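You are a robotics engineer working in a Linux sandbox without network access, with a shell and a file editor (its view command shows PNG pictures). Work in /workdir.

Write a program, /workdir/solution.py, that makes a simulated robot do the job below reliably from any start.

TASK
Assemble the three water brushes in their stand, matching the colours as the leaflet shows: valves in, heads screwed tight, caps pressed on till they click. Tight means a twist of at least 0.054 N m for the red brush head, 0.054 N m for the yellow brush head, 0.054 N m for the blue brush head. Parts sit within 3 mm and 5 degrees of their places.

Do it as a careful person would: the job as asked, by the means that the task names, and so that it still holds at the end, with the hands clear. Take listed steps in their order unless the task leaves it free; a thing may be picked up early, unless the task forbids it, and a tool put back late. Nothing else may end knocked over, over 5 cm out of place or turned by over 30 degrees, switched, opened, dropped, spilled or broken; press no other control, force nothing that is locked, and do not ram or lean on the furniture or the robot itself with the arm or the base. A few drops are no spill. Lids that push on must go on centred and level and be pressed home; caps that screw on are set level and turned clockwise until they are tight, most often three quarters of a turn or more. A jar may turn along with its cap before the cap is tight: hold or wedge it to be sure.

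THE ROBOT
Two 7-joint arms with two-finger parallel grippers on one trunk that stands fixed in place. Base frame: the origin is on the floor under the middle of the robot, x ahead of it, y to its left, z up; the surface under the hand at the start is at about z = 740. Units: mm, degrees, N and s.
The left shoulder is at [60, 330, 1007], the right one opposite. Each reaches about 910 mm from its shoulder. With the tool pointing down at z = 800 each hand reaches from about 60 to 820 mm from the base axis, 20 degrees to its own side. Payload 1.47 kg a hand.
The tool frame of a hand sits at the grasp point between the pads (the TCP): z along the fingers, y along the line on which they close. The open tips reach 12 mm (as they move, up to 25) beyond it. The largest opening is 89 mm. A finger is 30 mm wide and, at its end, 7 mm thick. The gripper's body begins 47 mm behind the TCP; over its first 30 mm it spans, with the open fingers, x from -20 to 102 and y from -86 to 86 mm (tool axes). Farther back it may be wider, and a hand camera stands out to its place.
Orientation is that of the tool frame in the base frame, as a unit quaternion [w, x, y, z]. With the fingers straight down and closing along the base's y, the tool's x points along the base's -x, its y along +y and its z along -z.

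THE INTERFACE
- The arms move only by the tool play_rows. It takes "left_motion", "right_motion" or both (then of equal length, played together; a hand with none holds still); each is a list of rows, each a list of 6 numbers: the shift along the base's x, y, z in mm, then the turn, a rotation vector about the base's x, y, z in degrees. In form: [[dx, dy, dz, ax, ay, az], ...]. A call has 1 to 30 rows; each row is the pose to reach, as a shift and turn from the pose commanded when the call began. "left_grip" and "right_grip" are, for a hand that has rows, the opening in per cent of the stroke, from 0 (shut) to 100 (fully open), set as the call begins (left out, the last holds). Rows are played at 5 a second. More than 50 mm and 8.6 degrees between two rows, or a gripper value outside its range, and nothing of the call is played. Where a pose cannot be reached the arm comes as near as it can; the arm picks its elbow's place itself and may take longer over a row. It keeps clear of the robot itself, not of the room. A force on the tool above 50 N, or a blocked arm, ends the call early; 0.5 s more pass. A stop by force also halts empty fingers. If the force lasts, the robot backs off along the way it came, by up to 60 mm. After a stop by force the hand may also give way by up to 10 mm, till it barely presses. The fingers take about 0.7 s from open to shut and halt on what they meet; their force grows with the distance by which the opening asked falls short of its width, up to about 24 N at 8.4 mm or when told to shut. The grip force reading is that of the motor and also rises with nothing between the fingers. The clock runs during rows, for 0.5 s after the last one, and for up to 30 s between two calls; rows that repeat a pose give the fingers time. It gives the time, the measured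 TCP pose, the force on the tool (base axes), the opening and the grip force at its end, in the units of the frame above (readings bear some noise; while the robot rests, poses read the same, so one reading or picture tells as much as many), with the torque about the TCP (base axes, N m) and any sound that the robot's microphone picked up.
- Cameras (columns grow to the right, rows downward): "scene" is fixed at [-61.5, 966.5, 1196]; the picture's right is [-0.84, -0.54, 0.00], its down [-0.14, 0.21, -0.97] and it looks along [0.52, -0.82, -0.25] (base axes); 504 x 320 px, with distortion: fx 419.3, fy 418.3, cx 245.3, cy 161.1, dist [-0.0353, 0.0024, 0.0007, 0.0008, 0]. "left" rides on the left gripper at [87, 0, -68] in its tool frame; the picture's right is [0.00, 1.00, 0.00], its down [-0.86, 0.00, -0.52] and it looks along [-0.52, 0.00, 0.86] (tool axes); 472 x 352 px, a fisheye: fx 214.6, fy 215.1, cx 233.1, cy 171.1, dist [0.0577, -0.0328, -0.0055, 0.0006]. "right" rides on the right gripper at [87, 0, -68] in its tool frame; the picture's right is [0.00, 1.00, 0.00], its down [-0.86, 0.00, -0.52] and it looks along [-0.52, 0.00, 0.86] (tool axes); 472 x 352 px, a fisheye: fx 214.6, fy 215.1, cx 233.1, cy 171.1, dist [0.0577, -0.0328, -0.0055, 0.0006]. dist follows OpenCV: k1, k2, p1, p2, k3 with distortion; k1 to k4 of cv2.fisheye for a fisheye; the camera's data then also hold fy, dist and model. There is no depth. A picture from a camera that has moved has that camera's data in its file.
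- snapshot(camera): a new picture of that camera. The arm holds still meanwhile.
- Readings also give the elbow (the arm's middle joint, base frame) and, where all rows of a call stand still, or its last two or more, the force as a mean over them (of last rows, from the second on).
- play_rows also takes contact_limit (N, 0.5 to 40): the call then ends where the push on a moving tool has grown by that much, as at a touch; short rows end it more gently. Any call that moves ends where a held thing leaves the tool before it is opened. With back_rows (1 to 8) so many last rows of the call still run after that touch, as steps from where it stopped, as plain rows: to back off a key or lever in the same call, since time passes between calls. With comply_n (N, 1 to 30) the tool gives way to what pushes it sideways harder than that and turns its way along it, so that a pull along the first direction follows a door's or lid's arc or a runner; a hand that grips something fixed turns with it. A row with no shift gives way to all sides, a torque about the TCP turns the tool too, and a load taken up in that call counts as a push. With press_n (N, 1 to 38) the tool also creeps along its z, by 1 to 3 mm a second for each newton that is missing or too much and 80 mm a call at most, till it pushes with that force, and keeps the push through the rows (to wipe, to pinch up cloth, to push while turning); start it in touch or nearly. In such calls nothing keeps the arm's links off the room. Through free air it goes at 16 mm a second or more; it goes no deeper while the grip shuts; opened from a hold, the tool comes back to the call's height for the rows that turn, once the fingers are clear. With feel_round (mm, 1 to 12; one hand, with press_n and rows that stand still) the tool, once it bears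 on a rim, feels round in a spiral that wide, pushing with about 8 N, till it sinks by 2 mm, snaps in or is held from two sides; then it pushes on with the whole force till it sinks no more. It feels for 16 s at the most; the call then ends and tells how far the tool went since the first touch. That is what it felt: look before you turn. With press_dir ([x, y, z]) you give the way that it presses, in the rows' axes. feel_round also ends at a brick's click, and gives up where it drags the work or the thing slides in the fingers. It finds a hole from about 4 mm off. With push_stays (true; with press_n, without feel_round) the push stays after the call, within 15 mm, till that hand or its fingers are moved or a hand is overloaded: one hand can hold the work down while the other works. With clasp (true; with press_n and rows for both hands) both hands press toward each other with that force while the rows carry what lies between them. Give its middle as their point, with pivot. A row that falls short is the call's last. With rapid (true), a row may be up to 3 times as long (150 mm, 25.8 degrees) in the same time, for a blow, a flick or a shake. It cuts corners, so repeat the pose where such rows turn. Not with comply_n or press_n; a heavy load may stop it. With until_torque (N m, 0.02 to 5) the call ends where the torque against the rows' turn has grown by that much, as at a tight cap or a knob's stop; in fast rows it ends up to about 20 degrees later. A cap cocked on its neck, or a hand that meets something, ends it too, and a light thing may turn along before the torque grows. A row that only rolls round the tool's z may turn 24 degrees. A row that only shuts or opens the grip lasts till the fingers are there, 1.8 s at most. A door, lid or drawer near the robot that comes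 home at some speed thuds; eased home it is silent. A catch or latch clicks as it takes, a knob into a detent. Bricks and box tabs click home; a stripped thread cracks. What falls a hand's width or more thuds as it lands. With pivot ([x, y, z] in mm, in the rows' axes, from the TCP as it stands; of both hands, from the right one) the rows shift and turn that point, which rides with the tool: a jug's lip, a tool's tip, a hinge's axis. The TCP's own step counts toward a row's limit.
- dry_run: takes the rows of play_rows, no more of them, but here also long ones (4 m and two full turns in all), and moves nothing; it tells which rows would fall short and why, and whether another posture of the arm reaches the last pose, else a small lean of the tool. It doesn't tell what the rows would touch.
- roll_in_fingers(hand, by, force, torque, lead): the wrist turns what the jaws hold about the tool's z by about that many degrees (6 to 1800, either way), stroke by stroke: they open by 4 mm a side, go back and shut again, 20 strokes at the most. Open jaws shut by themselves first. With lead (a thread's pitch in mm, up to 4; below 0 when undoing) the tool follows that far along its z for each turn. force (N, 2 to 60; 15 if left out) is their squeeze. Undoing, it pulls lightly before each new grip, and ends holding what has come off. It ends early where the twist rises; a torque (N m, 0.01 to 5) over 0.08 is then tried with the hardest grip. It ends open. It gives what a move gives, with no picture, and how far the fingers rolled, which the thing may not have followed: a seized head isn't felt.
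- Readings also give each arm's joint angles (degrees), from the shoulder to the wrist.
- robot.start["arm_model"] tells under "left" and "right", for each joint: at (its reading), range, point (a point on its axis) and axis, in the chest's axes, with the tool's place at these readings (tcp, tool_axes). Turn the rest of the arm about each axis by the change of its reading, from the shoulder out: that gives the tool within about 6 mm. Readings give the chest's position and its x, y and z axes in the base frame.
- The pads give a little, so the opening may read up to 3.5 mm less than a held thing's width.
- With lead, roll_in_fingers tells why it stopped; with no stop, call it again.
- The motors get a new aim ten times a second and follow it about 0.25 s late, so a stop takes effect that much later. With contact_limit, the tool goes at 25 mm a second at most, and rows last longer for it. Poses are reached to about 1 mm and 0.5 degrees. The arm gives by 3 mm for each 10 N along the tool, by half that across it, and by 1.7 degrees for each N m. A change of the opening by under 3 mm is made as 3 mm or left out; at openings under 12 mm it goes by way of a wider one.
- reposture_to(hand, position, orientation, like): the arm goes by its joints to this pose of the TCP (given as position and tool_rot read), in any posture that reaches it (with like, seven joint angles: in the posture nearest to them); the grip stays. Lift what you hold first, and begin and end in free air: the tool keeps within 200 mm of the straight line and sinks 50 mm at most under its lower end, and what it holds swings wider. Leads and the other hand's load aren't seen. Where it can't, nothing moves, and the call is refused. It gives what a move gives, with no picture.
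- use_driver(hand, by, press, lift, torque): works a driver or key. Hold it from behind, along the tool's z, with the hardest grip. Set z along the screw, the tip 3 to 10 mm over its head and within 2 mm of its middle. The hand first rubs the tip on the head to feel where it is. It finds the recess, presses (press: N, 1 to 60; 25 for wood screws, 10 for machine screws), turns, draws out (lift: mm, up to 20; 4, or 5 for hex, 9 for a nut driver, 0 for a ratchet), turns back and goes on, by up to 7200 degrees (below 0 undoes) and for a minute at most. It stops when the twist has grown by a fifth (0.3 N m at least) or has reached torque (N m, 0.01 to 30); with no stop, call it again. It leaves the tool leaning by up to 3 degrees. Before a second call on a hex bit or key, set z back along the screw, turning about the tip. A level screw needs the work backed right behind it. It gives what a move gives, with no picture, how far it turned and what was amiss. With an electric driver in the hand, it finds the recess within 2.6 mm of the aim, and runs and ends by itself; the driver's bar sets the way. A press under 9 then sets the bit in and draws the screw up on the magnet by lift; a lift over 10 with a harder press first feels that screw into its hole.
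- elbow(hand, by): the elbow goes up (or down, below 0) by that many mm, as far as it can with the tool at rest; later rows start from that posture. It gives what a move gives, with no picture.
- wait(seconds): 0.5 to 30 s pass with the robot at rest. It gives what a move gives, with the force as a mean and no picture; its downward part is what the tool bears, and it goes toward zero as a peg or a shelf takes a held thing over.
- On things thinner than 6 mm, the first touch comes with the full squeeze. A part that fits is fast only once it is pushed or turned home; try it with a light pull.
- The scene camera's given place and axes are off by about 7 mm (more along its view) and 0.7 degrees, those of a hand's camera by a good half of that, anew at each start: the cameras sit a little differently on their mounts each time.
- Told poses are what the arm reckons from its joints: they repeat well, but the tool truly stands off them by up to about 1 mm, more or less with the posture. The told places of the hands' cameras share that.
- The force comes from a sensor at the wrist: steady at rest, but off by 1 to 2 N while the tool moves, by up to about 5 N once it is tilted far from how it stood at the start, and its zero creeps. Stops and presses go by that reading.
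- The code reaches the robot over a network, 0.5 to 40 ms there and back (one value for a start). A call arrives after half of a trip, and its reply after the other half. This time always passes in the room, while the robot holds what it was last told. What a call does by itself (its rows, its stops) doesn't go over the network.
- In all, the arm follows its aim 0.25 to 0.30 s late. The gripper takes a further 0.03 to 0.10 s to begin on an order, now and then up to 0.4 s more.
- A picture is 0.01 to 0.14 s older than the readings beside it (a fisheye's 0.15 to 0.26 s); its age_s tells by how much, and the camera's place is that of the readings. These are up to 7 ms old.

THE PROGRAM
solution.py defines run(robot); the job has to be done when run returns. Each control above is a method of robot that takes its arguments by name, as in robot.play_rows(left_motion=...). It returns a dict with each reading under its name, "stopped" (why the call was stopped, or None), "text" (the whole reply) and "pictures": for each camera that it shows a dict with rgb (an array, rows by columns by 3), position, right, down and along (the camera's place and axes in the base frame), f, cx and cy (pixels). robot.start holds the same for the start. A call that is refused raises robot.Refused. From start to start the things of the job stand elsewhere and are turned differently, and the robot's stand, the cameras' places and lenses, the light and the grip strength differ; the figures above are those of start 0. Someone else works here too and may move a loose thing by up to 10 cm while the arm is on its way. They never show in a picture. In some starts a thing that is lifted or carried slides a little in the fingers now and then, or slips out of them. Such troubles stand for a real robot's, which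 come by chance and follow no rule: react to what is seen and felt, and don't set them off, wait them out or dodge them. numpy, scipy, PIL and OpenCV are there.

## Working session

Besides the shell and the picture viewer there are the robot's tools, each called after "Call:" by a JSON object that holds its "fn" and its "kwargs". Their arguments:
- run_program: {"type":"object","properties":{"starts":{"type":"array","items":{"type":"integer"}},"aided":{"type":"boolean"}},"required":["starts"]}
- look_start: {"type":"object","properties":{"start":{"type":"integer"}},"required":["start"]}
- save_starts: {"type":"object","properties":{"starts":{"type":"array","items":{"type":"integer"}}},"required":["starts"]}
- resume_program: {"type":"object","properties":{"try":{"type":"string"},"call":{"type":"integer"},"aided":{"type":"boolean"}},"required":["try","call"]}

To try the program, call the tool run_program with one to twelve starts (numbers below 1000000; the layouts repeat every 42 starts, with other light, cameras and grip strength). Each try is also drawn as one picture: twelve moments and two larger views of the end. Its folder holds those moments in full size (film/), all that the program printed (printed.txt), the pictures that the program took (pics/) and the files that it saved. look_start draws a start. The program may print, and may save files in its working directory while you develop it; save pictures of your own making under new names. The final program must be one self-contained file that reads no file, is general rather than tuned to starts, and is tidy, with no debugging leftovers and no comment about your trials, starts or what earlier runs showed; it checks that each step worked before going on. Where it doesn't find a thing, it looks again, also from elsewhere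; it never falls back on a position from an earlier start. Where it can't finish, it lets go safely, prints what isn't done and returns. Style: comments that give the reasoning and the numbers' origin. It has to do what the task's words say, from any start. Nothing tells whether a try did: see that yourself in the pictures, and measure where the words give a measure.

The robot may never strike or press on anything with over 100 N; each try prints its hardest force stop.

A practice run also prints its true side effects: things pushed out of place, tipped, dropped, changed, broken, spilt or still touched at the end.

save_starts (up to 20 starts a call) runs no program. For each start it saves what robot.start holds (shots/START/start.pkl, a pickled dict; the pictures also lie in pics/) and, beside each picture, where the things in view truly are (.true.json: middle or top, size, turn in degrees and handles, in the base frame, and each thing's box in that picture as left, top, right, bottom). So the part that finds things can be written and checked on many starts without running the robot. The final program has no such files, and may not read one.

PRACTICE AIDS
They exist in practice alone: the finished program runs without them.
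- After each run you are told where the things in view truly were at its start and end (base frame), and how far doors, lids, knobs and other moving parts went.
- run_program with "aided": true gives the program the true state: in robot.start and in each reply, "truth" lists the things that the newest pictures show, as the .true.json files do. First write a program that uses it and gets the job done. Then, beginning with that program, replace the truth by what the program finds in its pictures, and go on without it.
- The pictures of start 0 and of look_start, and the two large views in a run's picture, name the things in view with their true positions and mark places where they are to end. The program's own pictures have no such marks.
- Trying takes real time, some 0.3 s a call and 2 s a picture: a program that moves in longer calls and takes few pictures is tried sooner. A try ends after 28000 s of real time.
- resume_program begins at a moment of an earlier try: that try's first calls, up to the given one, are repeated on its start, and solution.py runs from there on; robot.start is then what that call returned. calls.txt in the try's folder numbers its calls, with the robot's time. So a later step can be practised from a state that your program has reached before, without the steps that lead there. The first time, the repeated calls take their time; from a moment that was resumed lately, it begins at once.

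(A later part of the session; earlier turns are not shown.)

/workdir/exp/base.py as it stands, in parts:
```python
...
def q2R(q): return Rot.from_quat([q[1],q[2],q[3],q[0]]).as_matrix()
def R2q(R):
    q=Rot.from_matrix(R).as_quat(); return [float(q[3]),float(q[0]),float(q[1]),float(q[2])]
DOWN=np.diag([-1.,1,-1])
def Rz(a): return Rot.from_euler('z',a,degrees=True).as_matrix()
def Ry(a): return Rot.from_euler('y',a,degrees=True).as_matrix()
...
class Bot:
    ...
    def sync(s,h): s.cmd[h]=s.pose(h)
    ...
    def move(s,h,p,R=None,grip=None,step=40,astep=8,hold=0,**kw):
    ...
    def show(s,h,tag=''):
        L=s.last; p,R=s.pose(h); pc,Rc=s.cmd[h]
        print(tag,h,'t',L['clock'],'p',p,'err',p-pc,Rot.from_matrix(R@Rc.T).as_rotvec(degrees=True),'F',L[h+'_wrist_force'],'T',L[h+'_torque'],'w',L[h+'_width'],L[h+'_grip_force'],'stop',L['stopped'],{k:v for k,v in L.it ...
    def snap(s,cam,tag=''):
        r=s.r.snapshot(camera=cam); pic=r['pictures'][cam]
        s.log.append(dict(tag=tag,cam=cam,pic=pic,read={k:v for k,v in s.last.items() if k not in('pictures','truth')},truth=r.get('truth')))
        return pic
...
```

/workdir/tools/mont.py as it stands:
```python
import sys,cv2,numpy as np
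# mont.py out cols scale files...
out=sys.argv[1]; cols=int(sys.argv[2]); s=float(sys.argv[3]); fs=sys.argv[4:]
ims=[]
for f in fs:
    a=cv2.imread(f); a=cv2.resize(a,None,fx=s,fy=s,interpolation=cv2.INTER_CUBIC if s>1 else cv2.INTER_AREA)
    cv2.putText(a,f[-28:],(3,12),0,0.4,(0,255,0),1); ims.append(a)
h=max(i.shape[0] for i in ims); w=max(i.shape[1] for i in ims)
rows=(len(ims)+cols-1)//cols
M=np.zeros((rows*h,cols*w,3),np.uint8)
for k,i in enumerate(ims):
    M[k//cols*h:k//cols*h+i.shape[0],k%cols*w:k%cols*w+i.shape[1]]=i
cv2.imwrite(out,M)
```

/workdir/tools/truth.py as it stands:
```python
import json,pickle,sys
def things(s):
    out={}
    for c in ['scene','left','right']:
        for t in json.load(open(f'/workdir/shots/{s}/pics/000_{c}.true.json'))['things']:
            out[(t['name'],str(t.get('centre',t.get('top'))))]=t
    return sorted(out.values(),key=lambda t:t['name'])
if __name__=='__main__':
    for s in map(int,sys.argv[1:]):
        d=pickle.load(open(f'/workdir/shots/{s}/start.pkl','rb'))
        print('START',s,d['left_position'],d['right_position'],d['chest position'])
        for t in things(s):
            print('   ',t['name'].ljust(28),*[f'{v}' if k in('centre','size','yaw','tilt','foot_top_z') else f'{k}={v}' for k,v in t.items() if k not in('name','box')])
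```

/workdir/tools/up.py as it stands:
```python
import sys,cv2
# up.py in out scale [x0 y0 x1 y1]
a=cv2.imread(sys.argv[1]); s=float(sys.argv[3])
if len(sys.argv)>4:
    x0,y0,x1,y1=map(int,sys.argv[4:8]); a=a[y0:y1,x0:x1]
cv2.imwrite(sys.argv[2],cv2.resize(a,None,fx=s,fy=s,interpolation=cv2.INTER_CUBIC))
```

View /workdir/v/a.png

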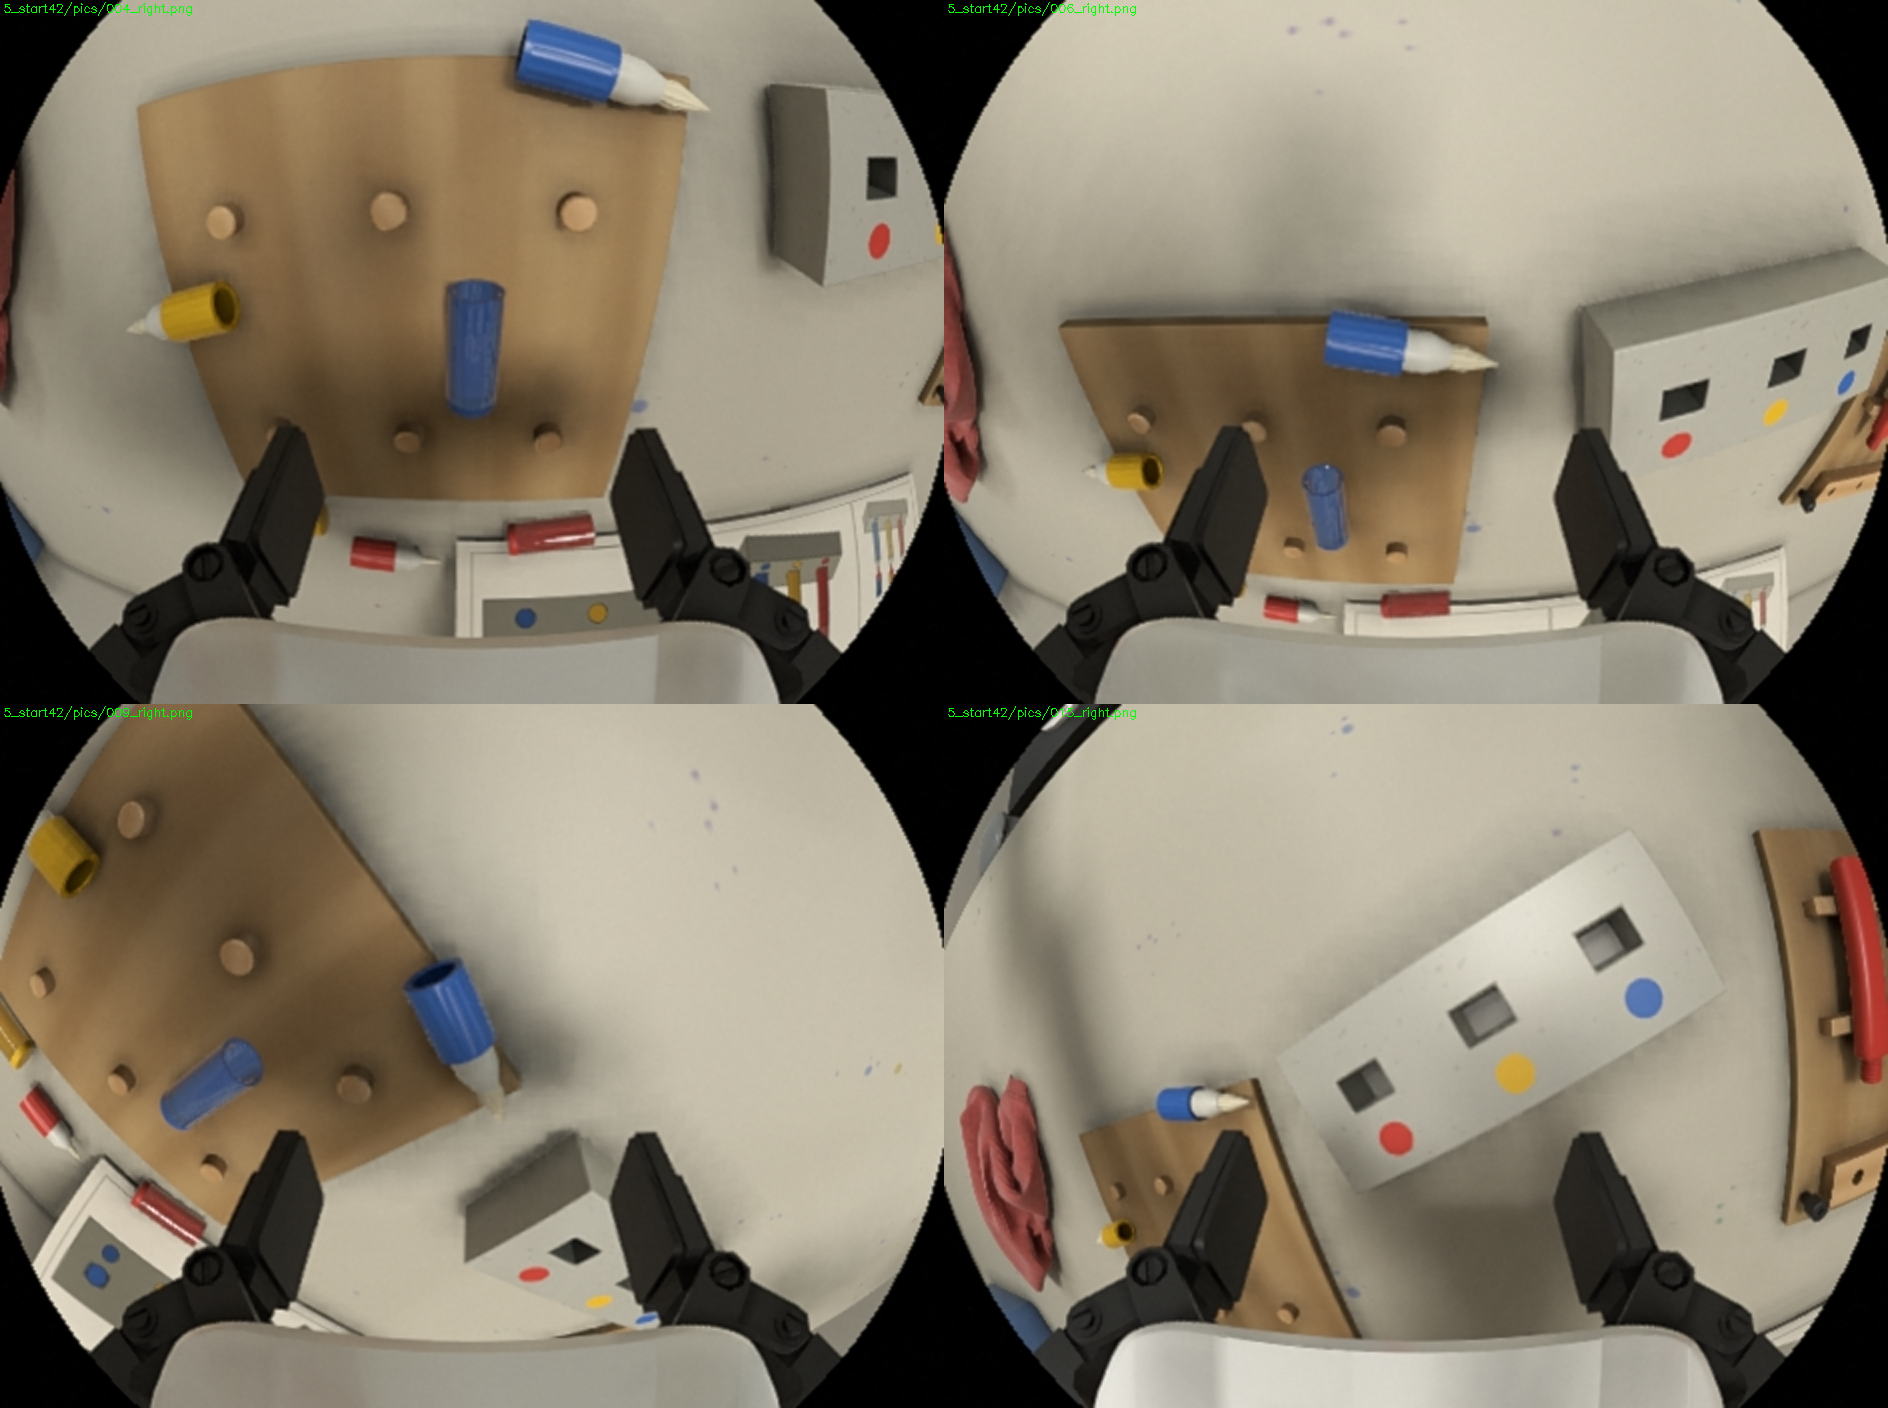

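```bash
cd /workdir; P=runs/005_start42/pics; python3 tools/mont.py v/a.png 2 2 $P/020_left.png $P/022_left.png $P/024_left.png $P/028_left.png
```

```text
(no output)
```

View /workdir/v/a.png

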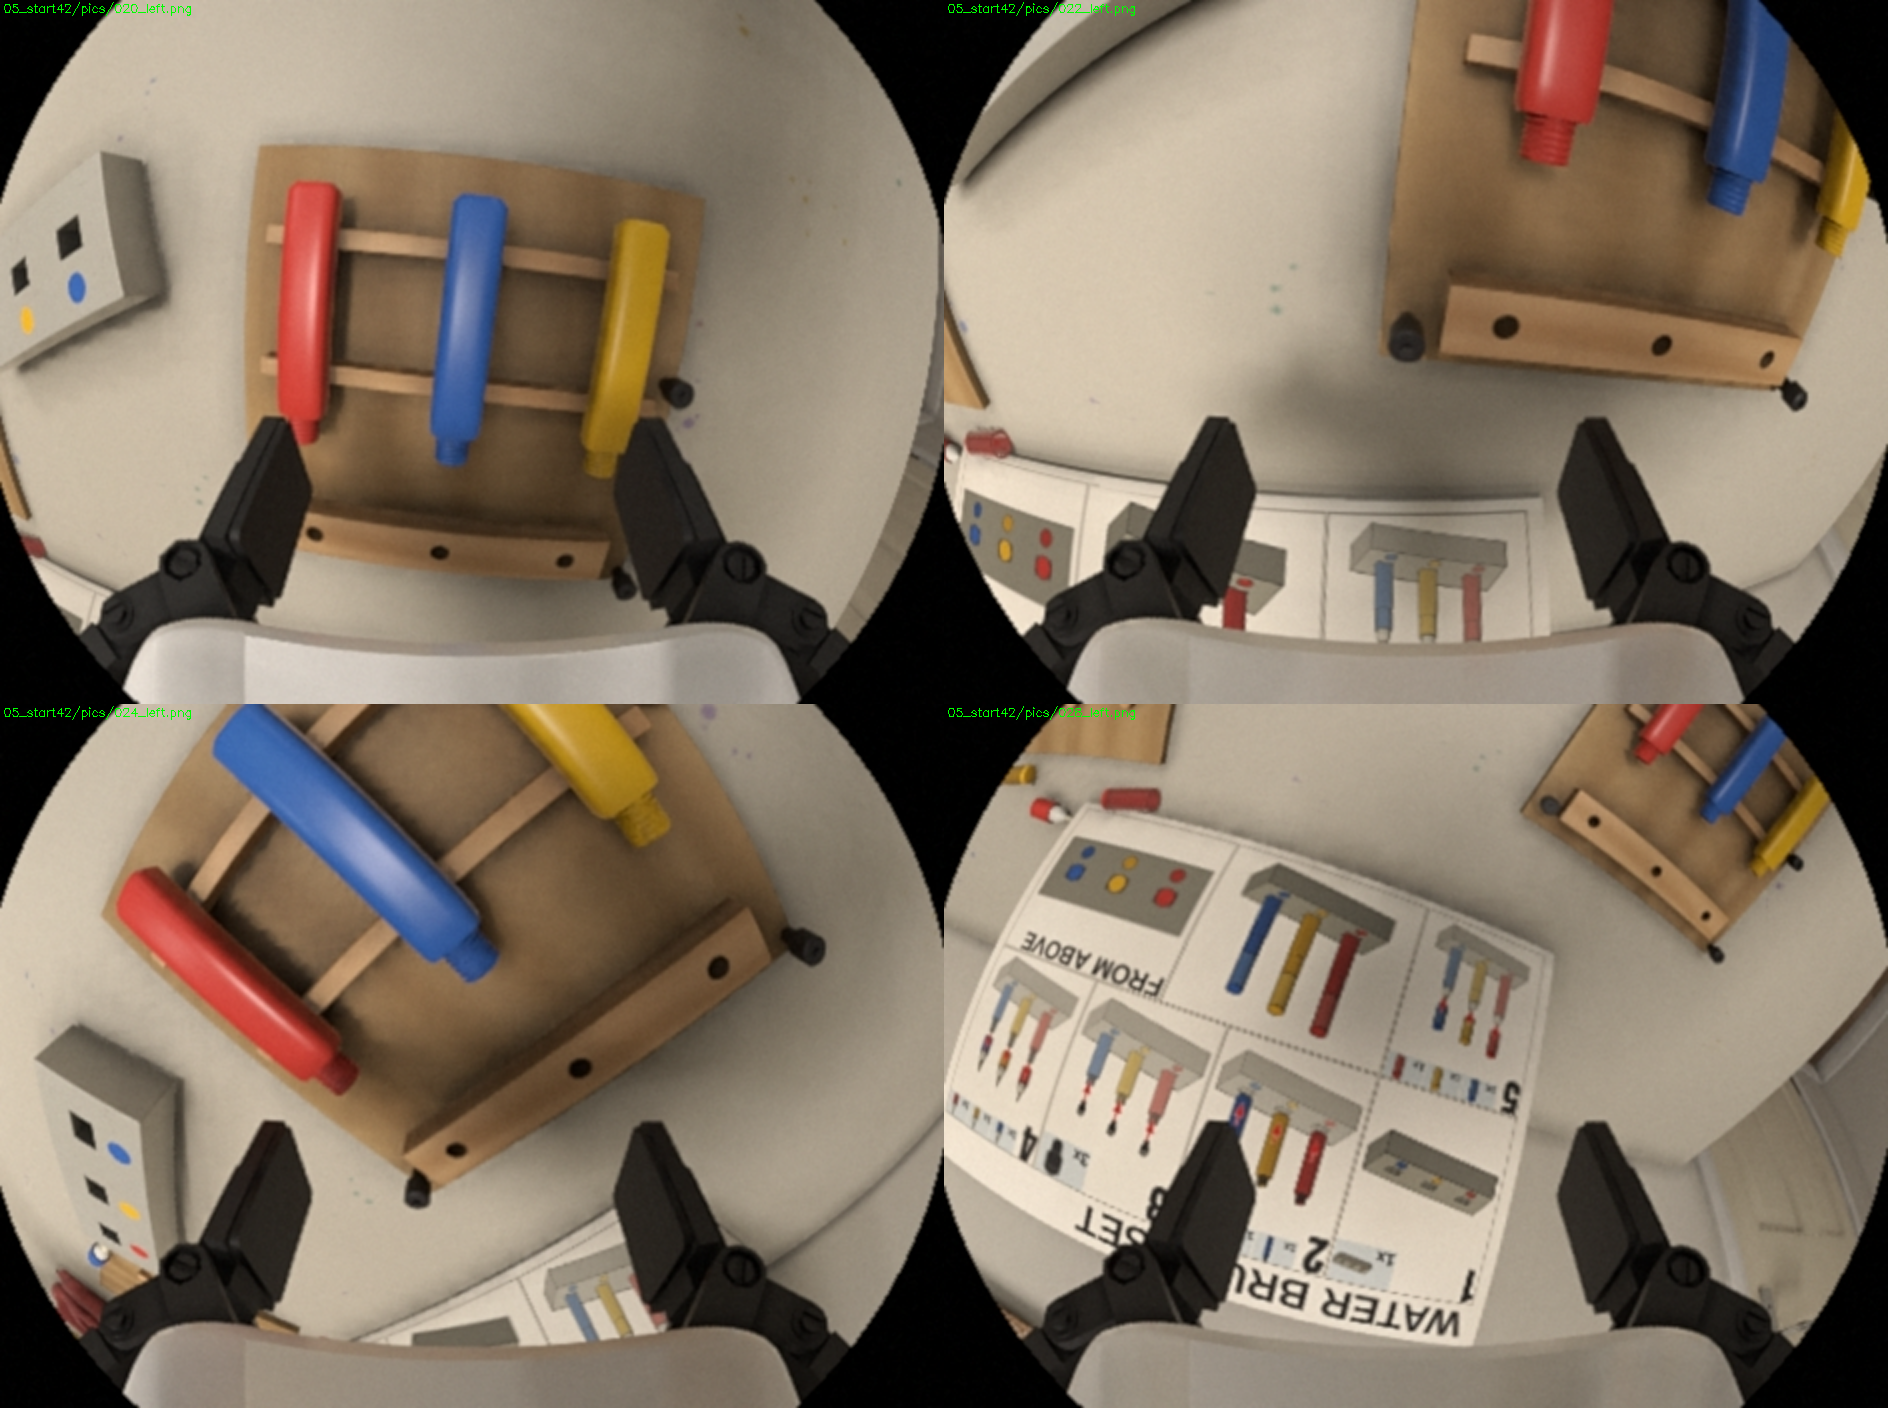

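```bash
cd /workdir
cat > exp/kin.py <<'E'
class Arm:
    def __init__(s,m,chest):
        s.at=np.array(m['at']); s.rng=np.array(m['range']); s.pt=np.array(m['point'])+chest; s.ax=np.array(m['axis'])
        s.ax/=np.linalg.norm(s.ax,axis=1)[:,None]
        s.tcp=np.array(m['tcp'])+chest; s.R=Rot.from_matrix(np.array(m['tool_axes']).T).as_matrix()
        s.K=[np.array([[0,-a[2],a[1]],[a[2],0,-a[0]],[-a[1],a[0],0]]) for a in s.ax]; s.K2=[k@k for k in s.K]
    def fk(s,q):
        R=np.eye(3); t=np.zeros(3); P=np.empty((7,3)); A=np.empty((7,3)); d=np.radians(q-s.at)
        for i in range(7):
            P[i]=R@s.pt[i]+t; A[i]=R@s.ax[i]
            R=R@(np.eye(3)+np.sin(d[i])*s.K[i]+(1-np.cos(d[i]))*s.K2[i]); t=P[i]-R@s.pt[i]
        return R@s.tcp+t,R@s.R,P,A
    def ik(s,p,R,q0,it=60,margin=4):
        q=np.array(q0,float)
        for k in range(it):
            p1,R1,P,A=s.fk(q)
            e=np.r_[p-p1,200*cv2.Rodrigues(R@R1.T)[0].ravel()]
            n=np.linalg.norm(e)
            if n<0.5: return q
            J=np.vstack([np.cross(A,p1-P).T,200*A.T]); e*=min(1,120/n)
            q=np.clip(q+np.degrees(J.T@np.linalg.solve(J@J.T+200*np.eye(6),e)),s.rng[:,0]+margin,s.rng[:,1]-margin)
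        return None
E
cat exp/base.py exp/kin.py > /tmp/t.py; cat >> /tmp/t.py <<'E'
import sys; sys.path.insert(0,'tools')
from truth import things
d=pickle.load(open('shots/0/start.pkl','rb'))
arms={h:Arm(d['arm_model'][h],np.array(d['chest position'])) for h in('left','right')}
for s in (1,2,3):
    e=pickle.load(open(f'shots/{s}/start.pkl','rb'))
    for h in arms: print(arms[h].fk(np.array(e[h+'_joint angles']))[0]-e[h+'_position'])
for h in arms: print(h,*arms[h].fk(np.zeros(7)),sep='\n')
rng=np.random.default_rng(0)
def sols(h,p,R,n=12):
    out=[]
    for k in range(n):
        q0=np.array([rng.uniform(-90,90),rng.uniform(0,60),rng.uniform(-60,60),rng.uniform(60,130),rng.uniform(-120,120),rng.uniform(-30,100),rng.uniform(-120,120)])
        q=arms[h].ik(p,R,q0)
        if q is not None:
            P=arms[h].fk(q)[2]
            if P[2:,2].min()>830: out.append(q)
    return out
for s in range(42):
    t=[t for t in things(s) if 'stand' in t['name']][0]; c=np.array(t['centre']); yaw=t['yaw']
    u=np.array([np.cos(np.radians(yaw)),np.sin(np.radians(yaw)),0]); line=f'{s} {c[:2]} {yaw}: '
    for hd in (yaw+90,yaw-90):
        hd=(hd+180)%360-180; line+=f' | hd {hd:.0f} '
        if abs(hd)>150: continue
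        for al in (65,):
            for h in('left','right'):
                line+=h[0]+str([len(sols(h,c+k*55*u+[0,0,75],Rz(hd)@Ry(-al)@Rz(180)@DOWN,6)) for k in(-1,1)])
    print(line)
E
time python3 /tmp/t.py
```

```text
[ 0.14 -0.22 -0.61]
[-0.24  0.07  0.51]
[ 0.09  0.   -0.3 ]
[-0.09 -0.25 -0.3 ]
[ 0.12 -0.22  0.06]
[-0.27 -0.03  0.49]
left
[ -41.07  329.97 1889.26]
[[-1.  0. -0.]
 [-0. -1.  0.]
 [-0.  0.  1.]]
[[  59.9   330.   1006.9 ]
 [  59.9   330.   1006.9 ]
 [  59.86  330.   1299.92]
 [ 112.38  330.01 1299.93]
 [  34.88  329.96 1642.46]
 [  34.88  329.96 1642.46]
 [ -41.09  329.99 1739.46]]
[[ 0.  0. -1.]
 [-0.  1.  0.]
 [ 0. -0. -1.]
 [ 0.  1. -0.]
 [ 0. -0. -1.]
 [-0.  1. -0.]
 [ 0. -0. -1.]]
right
[ -41.19 -330.14 1889.01]
[[-1.  0. -0.]
 [-0. -1. -0.]
 [-0. -0.  1.]]
[[  59.9  -330.   1006.9 ]
 [  59.9  -330.   1006.9 ]
 [  59.88 -329.96 1299.91]
 [ 112.41 -329.95 1299.88]
 [  34.86 -330.01 1642.32]
 [  34.86 -330.01 1642.32]
 [ -41.17 -330.07 1739.21]]
[[ 0.  0.  1.]
 [-0.  1.  0.]
 [-0. -0.  1.]
 [-0.  1. -0.]
 [-0. -0.  1.]
 [-0.  1.  0.]
 [-0. -0.  1.]]
0 [542. -48.] 104.0:  | hd -166  | hd 14 l[4, 4]r[3, 6]
1 [536.  79.] 8.0:  | hd 98 l[4, 0]r[6, 2] | hd -82 l[6, 5]r[0, 0]
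2 [587.  39.] 16.0:  | hd 106 l[0, 0]r[4, 5] | hd -74 l[6, 4]r[4, 0]
3 [532.  -1.] 67.0:  | hd 157  | hd -23 l[6, 4]r[5, 4]
4 [553.  67.] -54.0:  | hd 36 l[5, 6]r[5, 4] | hd -144 l[1, 0]r[0, 0]
5 [646.  93.] -179.0:  | hd -89 l[0, 4]r[0, 0] | hd 91 l[0, 1]r[5, 5]
6 [675.  47.] -160.0:  | hd -70 l[4, 4]r[0, 0] | hd 110 l[0, 0]r[0, 5]
7 [ 529. -107.] 100.0:  | hd -170  | hd 10 l[3, 5]r[5, 4]
8 [549. -52.] -166.0:  | hd -76 l[6, 6]r[3, 1] | hd 104 l[0, 0]r[3, 4]
9 [646.  -3.] 178.0:  | hd -92 l[5, 5]r[0, 0] | hd 88 l[0, 0]r[5, 4]
10 [601.  57.] -4.0:  | hd 86 l[1, 0]r[4, 4] | hd -94 l[2, 5]r[0, 0]
11 [556.  59.] 83.0:  | hd 173  | hd -7 l[6, 4]r[6, 2]
12 [583.  13.] 68.0:  | hd 158  | hd -22 l[5, 3]r[6, 2]
13 [ 608. -126.] 178.0:  | hd -92 l[3, 4]r[0, 3] | hd 88 l[0, 0]r[3, 5]
14 [573.  98.] -97.0:  | hd -7 l[5, 6]r[3, 5] | hd 173 
15 [593. -45.] 15.0:  | hd 105 l[0, 0]r[3, 2] | hd -75 l[5, 4]r[4, 0]
16 [564. -37.] -92.0:  | hd -2 l[4, 5]r[6, 5] | hd 178 
17 [658. -12.] -32.0:  | hd 58 l[5, 0]r[5, 6] | hd -122 l[1, 0]r[0, 0]
18 [ 574. -113.] -16.0:  | hd 74 l[0, 0]r[2, 5] | hd -106 l[3, 2]r[3, 0]
19 [520.  -3.] 38.0:  | hd 128 l[0, 0]r[5, 4] | hd -52 l[5, 6]r[5, 2]
20 [586.  51.] -8.0:  | hd 82 l[5, 0]r[4, 4] | hd -98 l[4, 5]r[0, 0]
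21 [545.  26.] -44.0:  | hd 46 l[6, 5]r[4, 6] | hd -134 l[1, 2]r[0, 0]
22 [520.  -4.] 61.0:  | hd 151  | hd -29 l[5, 3]r[6, 6]
23 [554. -51.] 0.0:  | hd 90 l[0, 0]r[5, 5] | hd -90 l[6, 5]r[4, 0]
24 [545. -72.] 15.0:  | hd 105 l[0, 0]r[5, 2] | hd -75 l[6, 5]r[2, 3]
25 [536. -17.] 40.0:  | hd 130 l[0, 0]r[1, 3] | hd -50 l[4, 6]r[5, 2]
26 [555.   3.] -133.0:  | hd -43 l[5, 5]r[3, 4] | hd 137 l[0, 0]r[0, 3]
27 [602.  63.] -21.0:  | hd 69 l[3, 3]r[6, 5] | hd -111 l[5, 5]r[0, 0]
28 [524.  -2.] 111.0:  | hd -159  | hd 21 l[6, 5]r[2, 6]
29 [574.  93.] 179.0:  | hd -91 l[3, 6]r[0, 0] | hd 89 l[0, 4]r[5, 6]
30 [ 530. -120.] -9.0:  | hd 81 l[0, 0]r[6, 6] | hd -99 l[4, 3]r[4, 4]
31 [597. -15.] -18.0:  | hd 72 l[3, 0]r[5, 5] | hd -108 l[4, 3]r[0, 0]
32 [521. -27.] -140.0:  | hd -50 l[5, 2]r[3, 5] | hd 130 l[0, 0]r[3, 4]
33 [570. -10.] -90.0:  | hd 0 l[6, 5]r[6, 5] | hd -180 
34 [606.   1.] 29.0:  | hd 119 l[0, 0]r[2, 0] | hd -61 l[5, 6]r[5, 0]
35 [641.  -5.] -109.0:  | hd -19 l[4, 6]r[3, 6] | hd 161 
36 [578. -40.] -63.0:  | hd 27 l[5, 5]r[4, 3] | hd -153 
37 [595.  67.] -62.0:  | hd 28 l[6, 6]r[6, 3] | hd -152 
38 [521.   7.] 83.0:  | hd 173  | hd -7 l[6, 6]r[6, 6]
39 [640.  49.] 12.0:  | hd 102 l[0, 0]r[3, 4] | hd -78 l[4, 3]r[0, 0]
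40 [590.   1.] -75.0:  | hd 15 l[5, 3]r[6, 6] | hd -165 
41 [597. -23.] -155.0:  | hd -65 l[5, 6]r[0, 2] | hd 115 l[0, 0]r[6, 4]
real	0m30.388s
user	0m29.770s
sys	0m0.245s
```

```bash
cd /workdir; cat > exp/cam.py <<'E'
class Cam:
    def __init__(s,pic):
        s.rgb=pic['rgb']; s.p=np.array(pic['position'],float)
        s.R=Rot.from_matrix(np.array([pic['right'],pic['down'],pic['along']],float).T).as_matrix()
        s.f=np.array([pic['f'],pic['fy']]); s.c=np.array([pic['cx'],pic['cy']]); s.k=np.array(pic['dist'],float)
    def project(s,P):
        v=(np.asarray(P,float)-s.p)@s.R; r=np.hypot(v[...,0],v[...,1])+1e-9; t=np.arctan2(r,v[...,2]); t2=t*t
        td=t*(1+t2*(s.k[0]+t2*(s.k[1]+t2*(s.k[2]+t2*s.k[3]))))
        return v[...,:2]*(td/r)[...,None]*s.f+s.c
    def ray(s,uv):
        m=(np.asarray(uv,float)-s.c)/s.f; td=np.linalg.norm(m,axis=-1)+1e-9; t=td.copy()
        for _ in range(8):
            t2=t*t; t=td/(1+t2*(s.k[0]+t2*(s.k[1]+t2*(s.k[2]+t2*s.k[3]))))
        return np.concatenate([m*(np.sin(t)/td)[...,None],np.cos(t)[...,None]],-1)@s.R.T
    def on_z(s,uv,z):
        d=s.ray(uv); return s.p+d*((z-s.p[2])/d[...,2])[...,None]
    def ortho(s,o,u,v,w,h,res,grid=0):
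        X,Y=np.meshgrid((np.arange(int(w/res))+.5)*res-w/2,(np.arange(int(h/res))+.5)*res-h/2)
        uv=s.project(np.array(o,float)+X[...,None]*np.array(u)+Y[...,None]*np.array(v)).astype(np.float32)
        im=cv2.remap(s.rgb,uv[...,0],uv[...,1],cv2.INTER_CUBIC)
        if grid:
            for x in np.arange(-(w//2//grid)*grid,w/2,grid):
                for y in np.arange(-(h//2//grid)*grid,h/2,grid):
                    cv2.circle(im,(int((x+w/2)/res),int((y+h/2)/res)),2 if x==0 or y==0 else 1,(0,255,0),-1)
        return im
def save(f,im): cv2.imwrite(f,np.ascontiguousarray(im[...,::-1]))
E
cat exp/base.py exp/kin.py exp/cam.py > tools/lib0.py
cat > /tmp/t.py <<'E'
import sys; sys.path.insert(0,'tools')
from lib0 import *
L=pickle.load(open('runs/005_start42/log.pkl','rb'))
D={l['tag']:Cam(l['pic']) for l in L}
for l in L:
    h=l['cam']; p=np.array(l['read'][h+'_position']); R=q2R(l['read'][h+'_tool_rot']); c=Cam(l['pic'])
    print(h,R.T@(c.p-p),Rot.from_matrix(R.T@c.R).as_rotvec(degrees=True),l['pic']['f'],l['pic']['cx'],l['pic']['dist'])
def uv(a): return Rz(a)[:,0],-Rz(a)[:,1]
a=D['stand'].ortho([542,-48,776],*uv(104),200,90,0.16,10)
b=D['barrel'].ortho([573,195,769],*uv(-7),130,40,0.104,5)
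c=D['head'].ortho([540,-208,759],*uv(80),75,35,0.12,5)
d=D['cap'].ortho([636,-252,759],*uv(-2),75,35,0.12,5)
save('v/a.png',np.vstack([a,b,np.hstack([c,d])]))
E
python3 /tmp/t.py
```

```text
right [ 85.67   0.97 -68.56] [-24.43 -24.36  87.68] 214.6 233.1 [ 0.06 -0.03 -0.01  0.  ]
right [ 85.56   0.9  -68.67] [-24.36 -24.33  87.62] 214.6 233.1 [ 0.06 -0.03 -0.01  0.  ]
right [ 85.43  -0.4  -68.98] [-24.4  -24.32  87.62] 214.6 233.1 [ 0.06 -0.03 -0.01  0.  ]
right [ 85.29  -0.35 -68.63] [-24.4  -24.44  87.69] 214.6 233.1 [ 0.06 -0.03 -0.01  0.  ]
right [ 86.23   0.78 -69.39] [-24.36 -24.24  87.7 ] 214.6 233.1 [ 0.06 -0.03 -0.01  0.  ]
left [ 86.16   0.26 -67.25] [-24.4  -24.36  87.67] 214.6 233.1 [ 0.06 -0.03 -0.01  0.  ]
left [ 86.63   0.07 -67.23] [-24.33 -24.35  87.67] 214.6 233.1 [ 0.06 -0.03 -0.01  0.  ]
left [ 86.81  -0.17 -67.17] [-24.31 -24.35  87.6 ] 214.6 233.1 [ 0.06 -0.03 -0.01  0.  ]
left [ 86.43   0.28 -67.16] [-24.37 -24.37  87.74] 214.6 233.1 [ 0.06 -0.03 -0.01  0.  ]
```

View /workdir/v/a.png

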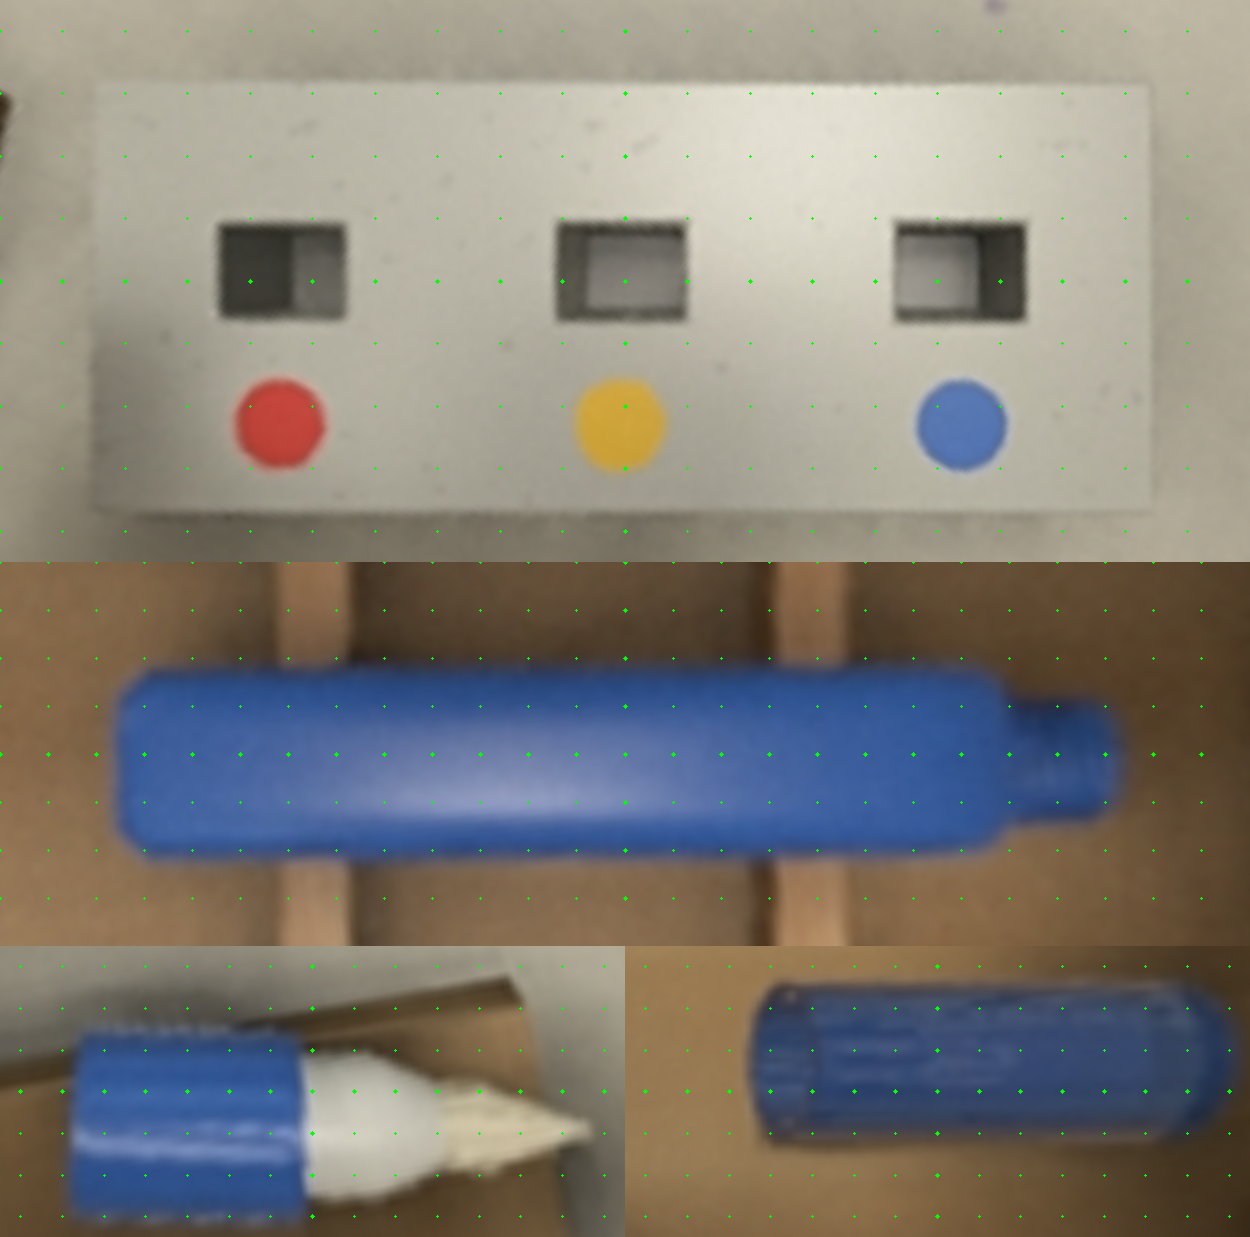

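```bash
cd /workdir; cat > exp/more.py <<'E'
Z=np.array([0,0,1.])
def unit(v): v=np.array(v,float); return v/np.linalg.norm(v)
def hv(a): return Rz(a)[:,0]
def frame(z,x):
    z=unit(z); x=unit(x-z*(x@z)); return np.array([x,np.cross(z,x),z]).T
def tipz(w): return -30+np.sqrt(55**2-(w/2-9)**2)
class Bot2(Bot):
    def __init__(s,robot):
        super().__init__(robot); s.rng=np.random.default_rng(0)
        s.arms={}
        if 'arm_model' in robot.start: m=robot.start['arm_model']
        else: m=pickle.load(open('/workdir/shots/0/start.pkl','rb'))['arm_model']
        s.arms={h:Arm(m[h],np.array(robot.start['chest position'])) for h in('left','right')}
    def q(s,h): return np.array(s.last[h+'_joint angles'])
    def best(s,h,p,R):
        A=s.arms[h]; out=[]; rng=s.rng
        for k in range(25):
            q0=s.q(h) if k==0 else np.array([rng.uniform(-90,90),rng.uniform(0,60),rng.uniform(-60,60),rng.uniform(60,130),rng.uniform(-120,120),rng.uniform(-30,100),rng.uniform(-120,120)])
            q=A.ik(p,R,q0,margin=12)
            if q is not None:
                P=A.fk(q)[2]; out.append((np.linalg.norm(q-s.q(h))*0.5+np.abs(q[[2,4,6]]).sum()*0.5+2*max(0,1100-P[3,2])+5*max(0,860-P[4,2]),q))
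        return min(out,key=lambda o:o[0])[1]
    def go(s,h,p,R):
        q=s.best(h,p,R)
        s.last=s.r.reposture_to(hand=h,position=[float(v) for v in p],orientation=R2q(R),like=[float(v) for v in q]); s.sync(h)
        print('go',q,s.q(h)); s.show(h,'go')
    def wait(s,t=0.5): s.last=s.r.wait(seconds=t)
    def campose(s,target,dist,az,el,up=1):
        # camera axis towards target with heading az, looking down by el
        a=hv(az)*np.cos(np.radians(el))-Z*np.sin(np.radians(el))
        Rc=frame(a,np.cross(a,Z) if el<89 else np.cross(hv(az),Z))
        if up<0: Rc=Rc@Rz(180)
        Rtc=np.array([[0,1,0],[-.857,0,-.516],[-.516,0,.857]]).T
        R=Rot.from_matrix(Rc@Rtc.T).as_matrix()
        return np.array(target,float)-a*dist-R@[87,0,-68],R
E
cat exp/base.py exp/kin.py exp/cam.py exp/more.py > tools/lib0.py
cp tools/lib0.py solution.py; cat >> solution.py <<'E'
def run(robot):
    import os; print(os.getcwd(), os.path.exists('/workdir/shots'))
    b=Bot2(robot); h='left'
    a=hv(-7); c=np.array([573,195,768.5]); t=np.radians(20)
    R=frame(-Z*np.cos(t)-a*np.sin(t),a)
    g=c+a*(70-51)   # grasp point on the barrel's axis
    depth=25-(5.5-15*np.sin(t))/np.cos(t)   # tool z of the grasp point
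    p=g-R[:,2]*depth
    b.go(h,p+[0,0,90],R)
    b.snap(h,'nowait'); b.wait(); b.show(h); b.snap(h,'wait')
    b.move(h,p+[0,0,40],R,grip=45); b.show(h); b.snap(h,'pre')
    b.move(h,p,R,step=10,contact_limit=8); b.show(h,'down')
    b.move(h,p,R,grip=0,hold=3); b.show(h,'shut'); b.snap(h,'shut')
    b.move(h,p+[0,0,100],R,step=20); b.show(h,'up'); b.snap(h,'held')
    sc=np.array([542,-48,776.]); u=hv(104); sock=sc+56*u; hd=14
    al=np.radians(70); R2=frame(hv(hd)*np.sin(al)-Z*np.cos(al),Z)
    pp=sock+Z*70-R2[:,2]*depth
    b.go(h,pp+Z*60,R2); b.snap(h,'over')
    b.go('right',*b.campose(sock+Z*30,200,104,25)); b.snap('right','side')
    b.move(h,pp+Z*5,R2,hold=2); b.show(h,'above'); b.snap(h,'above'); b.snap('right','above')
    r=b.move(h,pp-Z*20,R2,step=3,contact_limit=4); b.show(h,'touch'); print(r['text']); b.snap('right','touch')
    r=b.move(h,b.cmd[h][0],R2,hold=2,press_n=10,press_dir=[0,0,-1],feel_round=3); b.show(h,'feel'); print(r['text']); b.snap('right','feel'); b.snap(h,'feel')
    b.save()
E
```

```text
(no output)
```

Call:
{"fn": "run_program", "kwargs": {"starts": [42]}}

```text
start 42: the program crashed; ended at 12 s after 12 calls; force stops 0; side effects: pen blue barrel is still touched; picture: runs/006_start42/film.png
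truly, at the start (base frame, mm): water brush stand middle [542.0, -48.0, 758.0], turned 104.0 degrees; red water brush barrel middle [566.0, 134.0, 768.0], turned -97.0 degrees; flow valve middle [674.0, 92.0, 760.0], turned -151.0 degrees; yellow water brush barrel middle [581.0, 257.0, 768.0], turned -97.0 degrees; flow valve middle [705.0, 276.0, 760.0], turned -31.0 degrees; blue water brush barrel middle [573.0, 195.0, 768.0], turned -97.0 degrees; flow valve middle [599.0, 286.0, 760.0], turned 6.0 degrees; red brush head middle [792.0, -296.0, 750.0], turned 172.0 degrees; red brush cap middle [767.0, -206.0, 750.0], turned 8.0 degrees; yellow brush head middle [622.0, -375.0, 759.0], turned -170.0 degrees; yellow brush cap middle [757.0, -360.0, 750.0], turned 3.0 degrees; blue brush head middle [540.0, -208.0, 758.0], turned -10.0 degrees; blue brush cap middle [636.0, -252.0, 759.0], turned 88.0 degrees; water brush parts board middle [602.0, 192.0, 751.0], turned -97.0 degrees; water brush parts board middle [635.0, -280.0, 748.0], turned -90.0 degrees
truly, at the end (base frame, mm): water brush stand middle [542.0, -48.0, 758.0], turned 104.0 degrees; red water brush barrel middle [566.0, 134.0, 768.0], turned -97.0 degrees; flow valve middle [674.0, 92.0, 760.0], turned -151.0 degrees; yellow water brush barrel middle [581.0, 257.0, 768.0], turned -97.0 degrees; flow valve middle [705.0, 276.0, 760.0], turned -31.0 degrees; blue water brush barrel middle [573.0, 195.0, 869.0], turned -97.0 degrees; flow valve middle [599.0, 286.0, 760.0], turned 6.0 degrees; red brush head middle [792.0, -296.0, 750.0], turned 172.0 degrees; red brush cap middle [767.0, -206.0, 750.0], turned 8.0 degrees; yellow brush head middle [622.0, -375.0, 759.0], turned -170.0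 degrees; yellow brush cap middle [757.0, -360.0, 750.0], turned 3.0 degrees; blue brush head middle [540.0, -208.0, 758.0], turned -10.0 degrees; blue brush cap middle [636.0, -252.0, 759.0], turned 88.0 degrees; water brush parts board middle [602.0, 192.0, 751.0], turned -97.0 degrees; water brush parts board middle [635.0, -280.0, 748.0], turned -90.0 degrees; water brush leaflet middle [875.0, -50.0, 873.0], turned -90.0 degrees
/workdir/runs/006_start42 True
go [14.48 38.76 -1.59 74.33  3.07 86.82  5.35] [14.  38.7 -0.9 74.6  2.8 86.5  5.5]
go left t 4.2 p [600.4 191.4 881.3] err [0. 0. 0.] [0. 0. 0.] F [0.2, -0.4, -0.3] T [0.05, 0.03, -0.01] w 88.8 0.1 stop None {}
 left t 5.2 p [600.  191.9 881.2] err [-0.4  0.5 -0.1] [-0.02  0.   -0.11] F [0.2, -0.2, -0.3] T [0.03, 0.03, 0.0] w 88.8 0.0 stop None {}
 left t 6.8 p [599.6 192.5 831.7] err [-0.61  0.84  0.08] [-0.08  0.08 -0.09] F [-0.1, 0.0, -0.2] T [0.01, 0.0, 0.0] w 39.6 0.1 stop None {}
down left t 8.9 p [600.1 192.2 791.7] err [-0.11  0.54  0.08] [-0.08  0.08 -0.09] F [0.1, -0.1, -0.3] T [0.02, 0.03, 0.0] w 39.6 0.0 stop None {}
shut left t 10.7 p [600.1 192.3 791.9] err [-0.11  0.64  0.28] [-0.08  0.08 -0.09] F [0.0, -0.2, 0.1] T [0.04, 0.03, 0.0] w 19.9 26.7 stop None {}
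up left t 12.3 p [600.  192.2 892.1] err [-0.21  0.54  0.48] [-0.08  0.08 -0.09] F [0.2, -0.2, -0.6] T [0.03, 0.05, -0.01] w 19.9 26.9 stop None {}
Traceback (most recent call last):
  File "solution.py", line 149, in run
    b.go(h,pp+Z*60,R2); b.snap(h,'over')
    ~~~~^^^^^^^^^^^^^^
  File "solution.py", line 121, in go
    s.last=s.r.reposture_to(hand=h,position=[float(v) for v in p],orientation=R2q(R),like=[float(v) for v in q]); s.sync(h)
           ~~~~~~~~~~~~~~~~^^^^^^^^^^^^^^^^^^^^^^^^^^^^^^^^^^^^^^^^^^^^^^^^^^^^^^^^^^^^^^^^^^^^^^^^^^^^^^^^^^^^^
Refused: it found no way there; nothing moved
```

```bash
cd /workdir; cp tools/lib0.py solution.py; cat >> solution.py <<'E'
def run(robot):
    b=Bot2(robot); h='left'; t=np.radians(20)
    depth=25-(5.5-15*np.sin(t))/np.cos(t)   # tool z of the grasp point
    sc=np.array([542,-48,776.]); u=hv(104); sock=sc+56*u; hd=14
    al=np.radians(70); R2=frame(hv(hd)*np.sin(al)-Z*np.cos(al),Z)
    pp=sock+Z*70-R2[:,2]*depth
    b.move('right',[450,-450,1050])
    print(b.best(h,pp+Z*60,R2))
    b.move(h,pp+Z*60,R2); b.show(h,'over'); print(b.q(h)); b.snap(h,'over')
    try:
        b.go('right',*b.campose(sock+Z*30,220,104,25)); b.snap('right','side')
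    except Exception as e: print(e)
    b.move(h,pp+Z*5,R2,hold=2); b.show(h,'above'); b.snap(h,'above'); b.snap('right','above')
    r=b.move(h,pp-Z*20,R2,step=3,contact_limit=4); b.show(h,'touch'); b.snap('right','touch')
    r=b.move(h,b.cmd[h][0],R2,hold=2,press_n=10,press_dir=[0,0,-1],feel_round=3); b.show(h,'feel'); print(r['text']); b.snap('right','feel'); b.snap(h,'feel')
    b.save()
E
cat runs/006_start42/calls.txt | tail -3
```

```text
9 10.7 s snapshot
10 12.3 s play_rows
11 12.3 s snapshot
```

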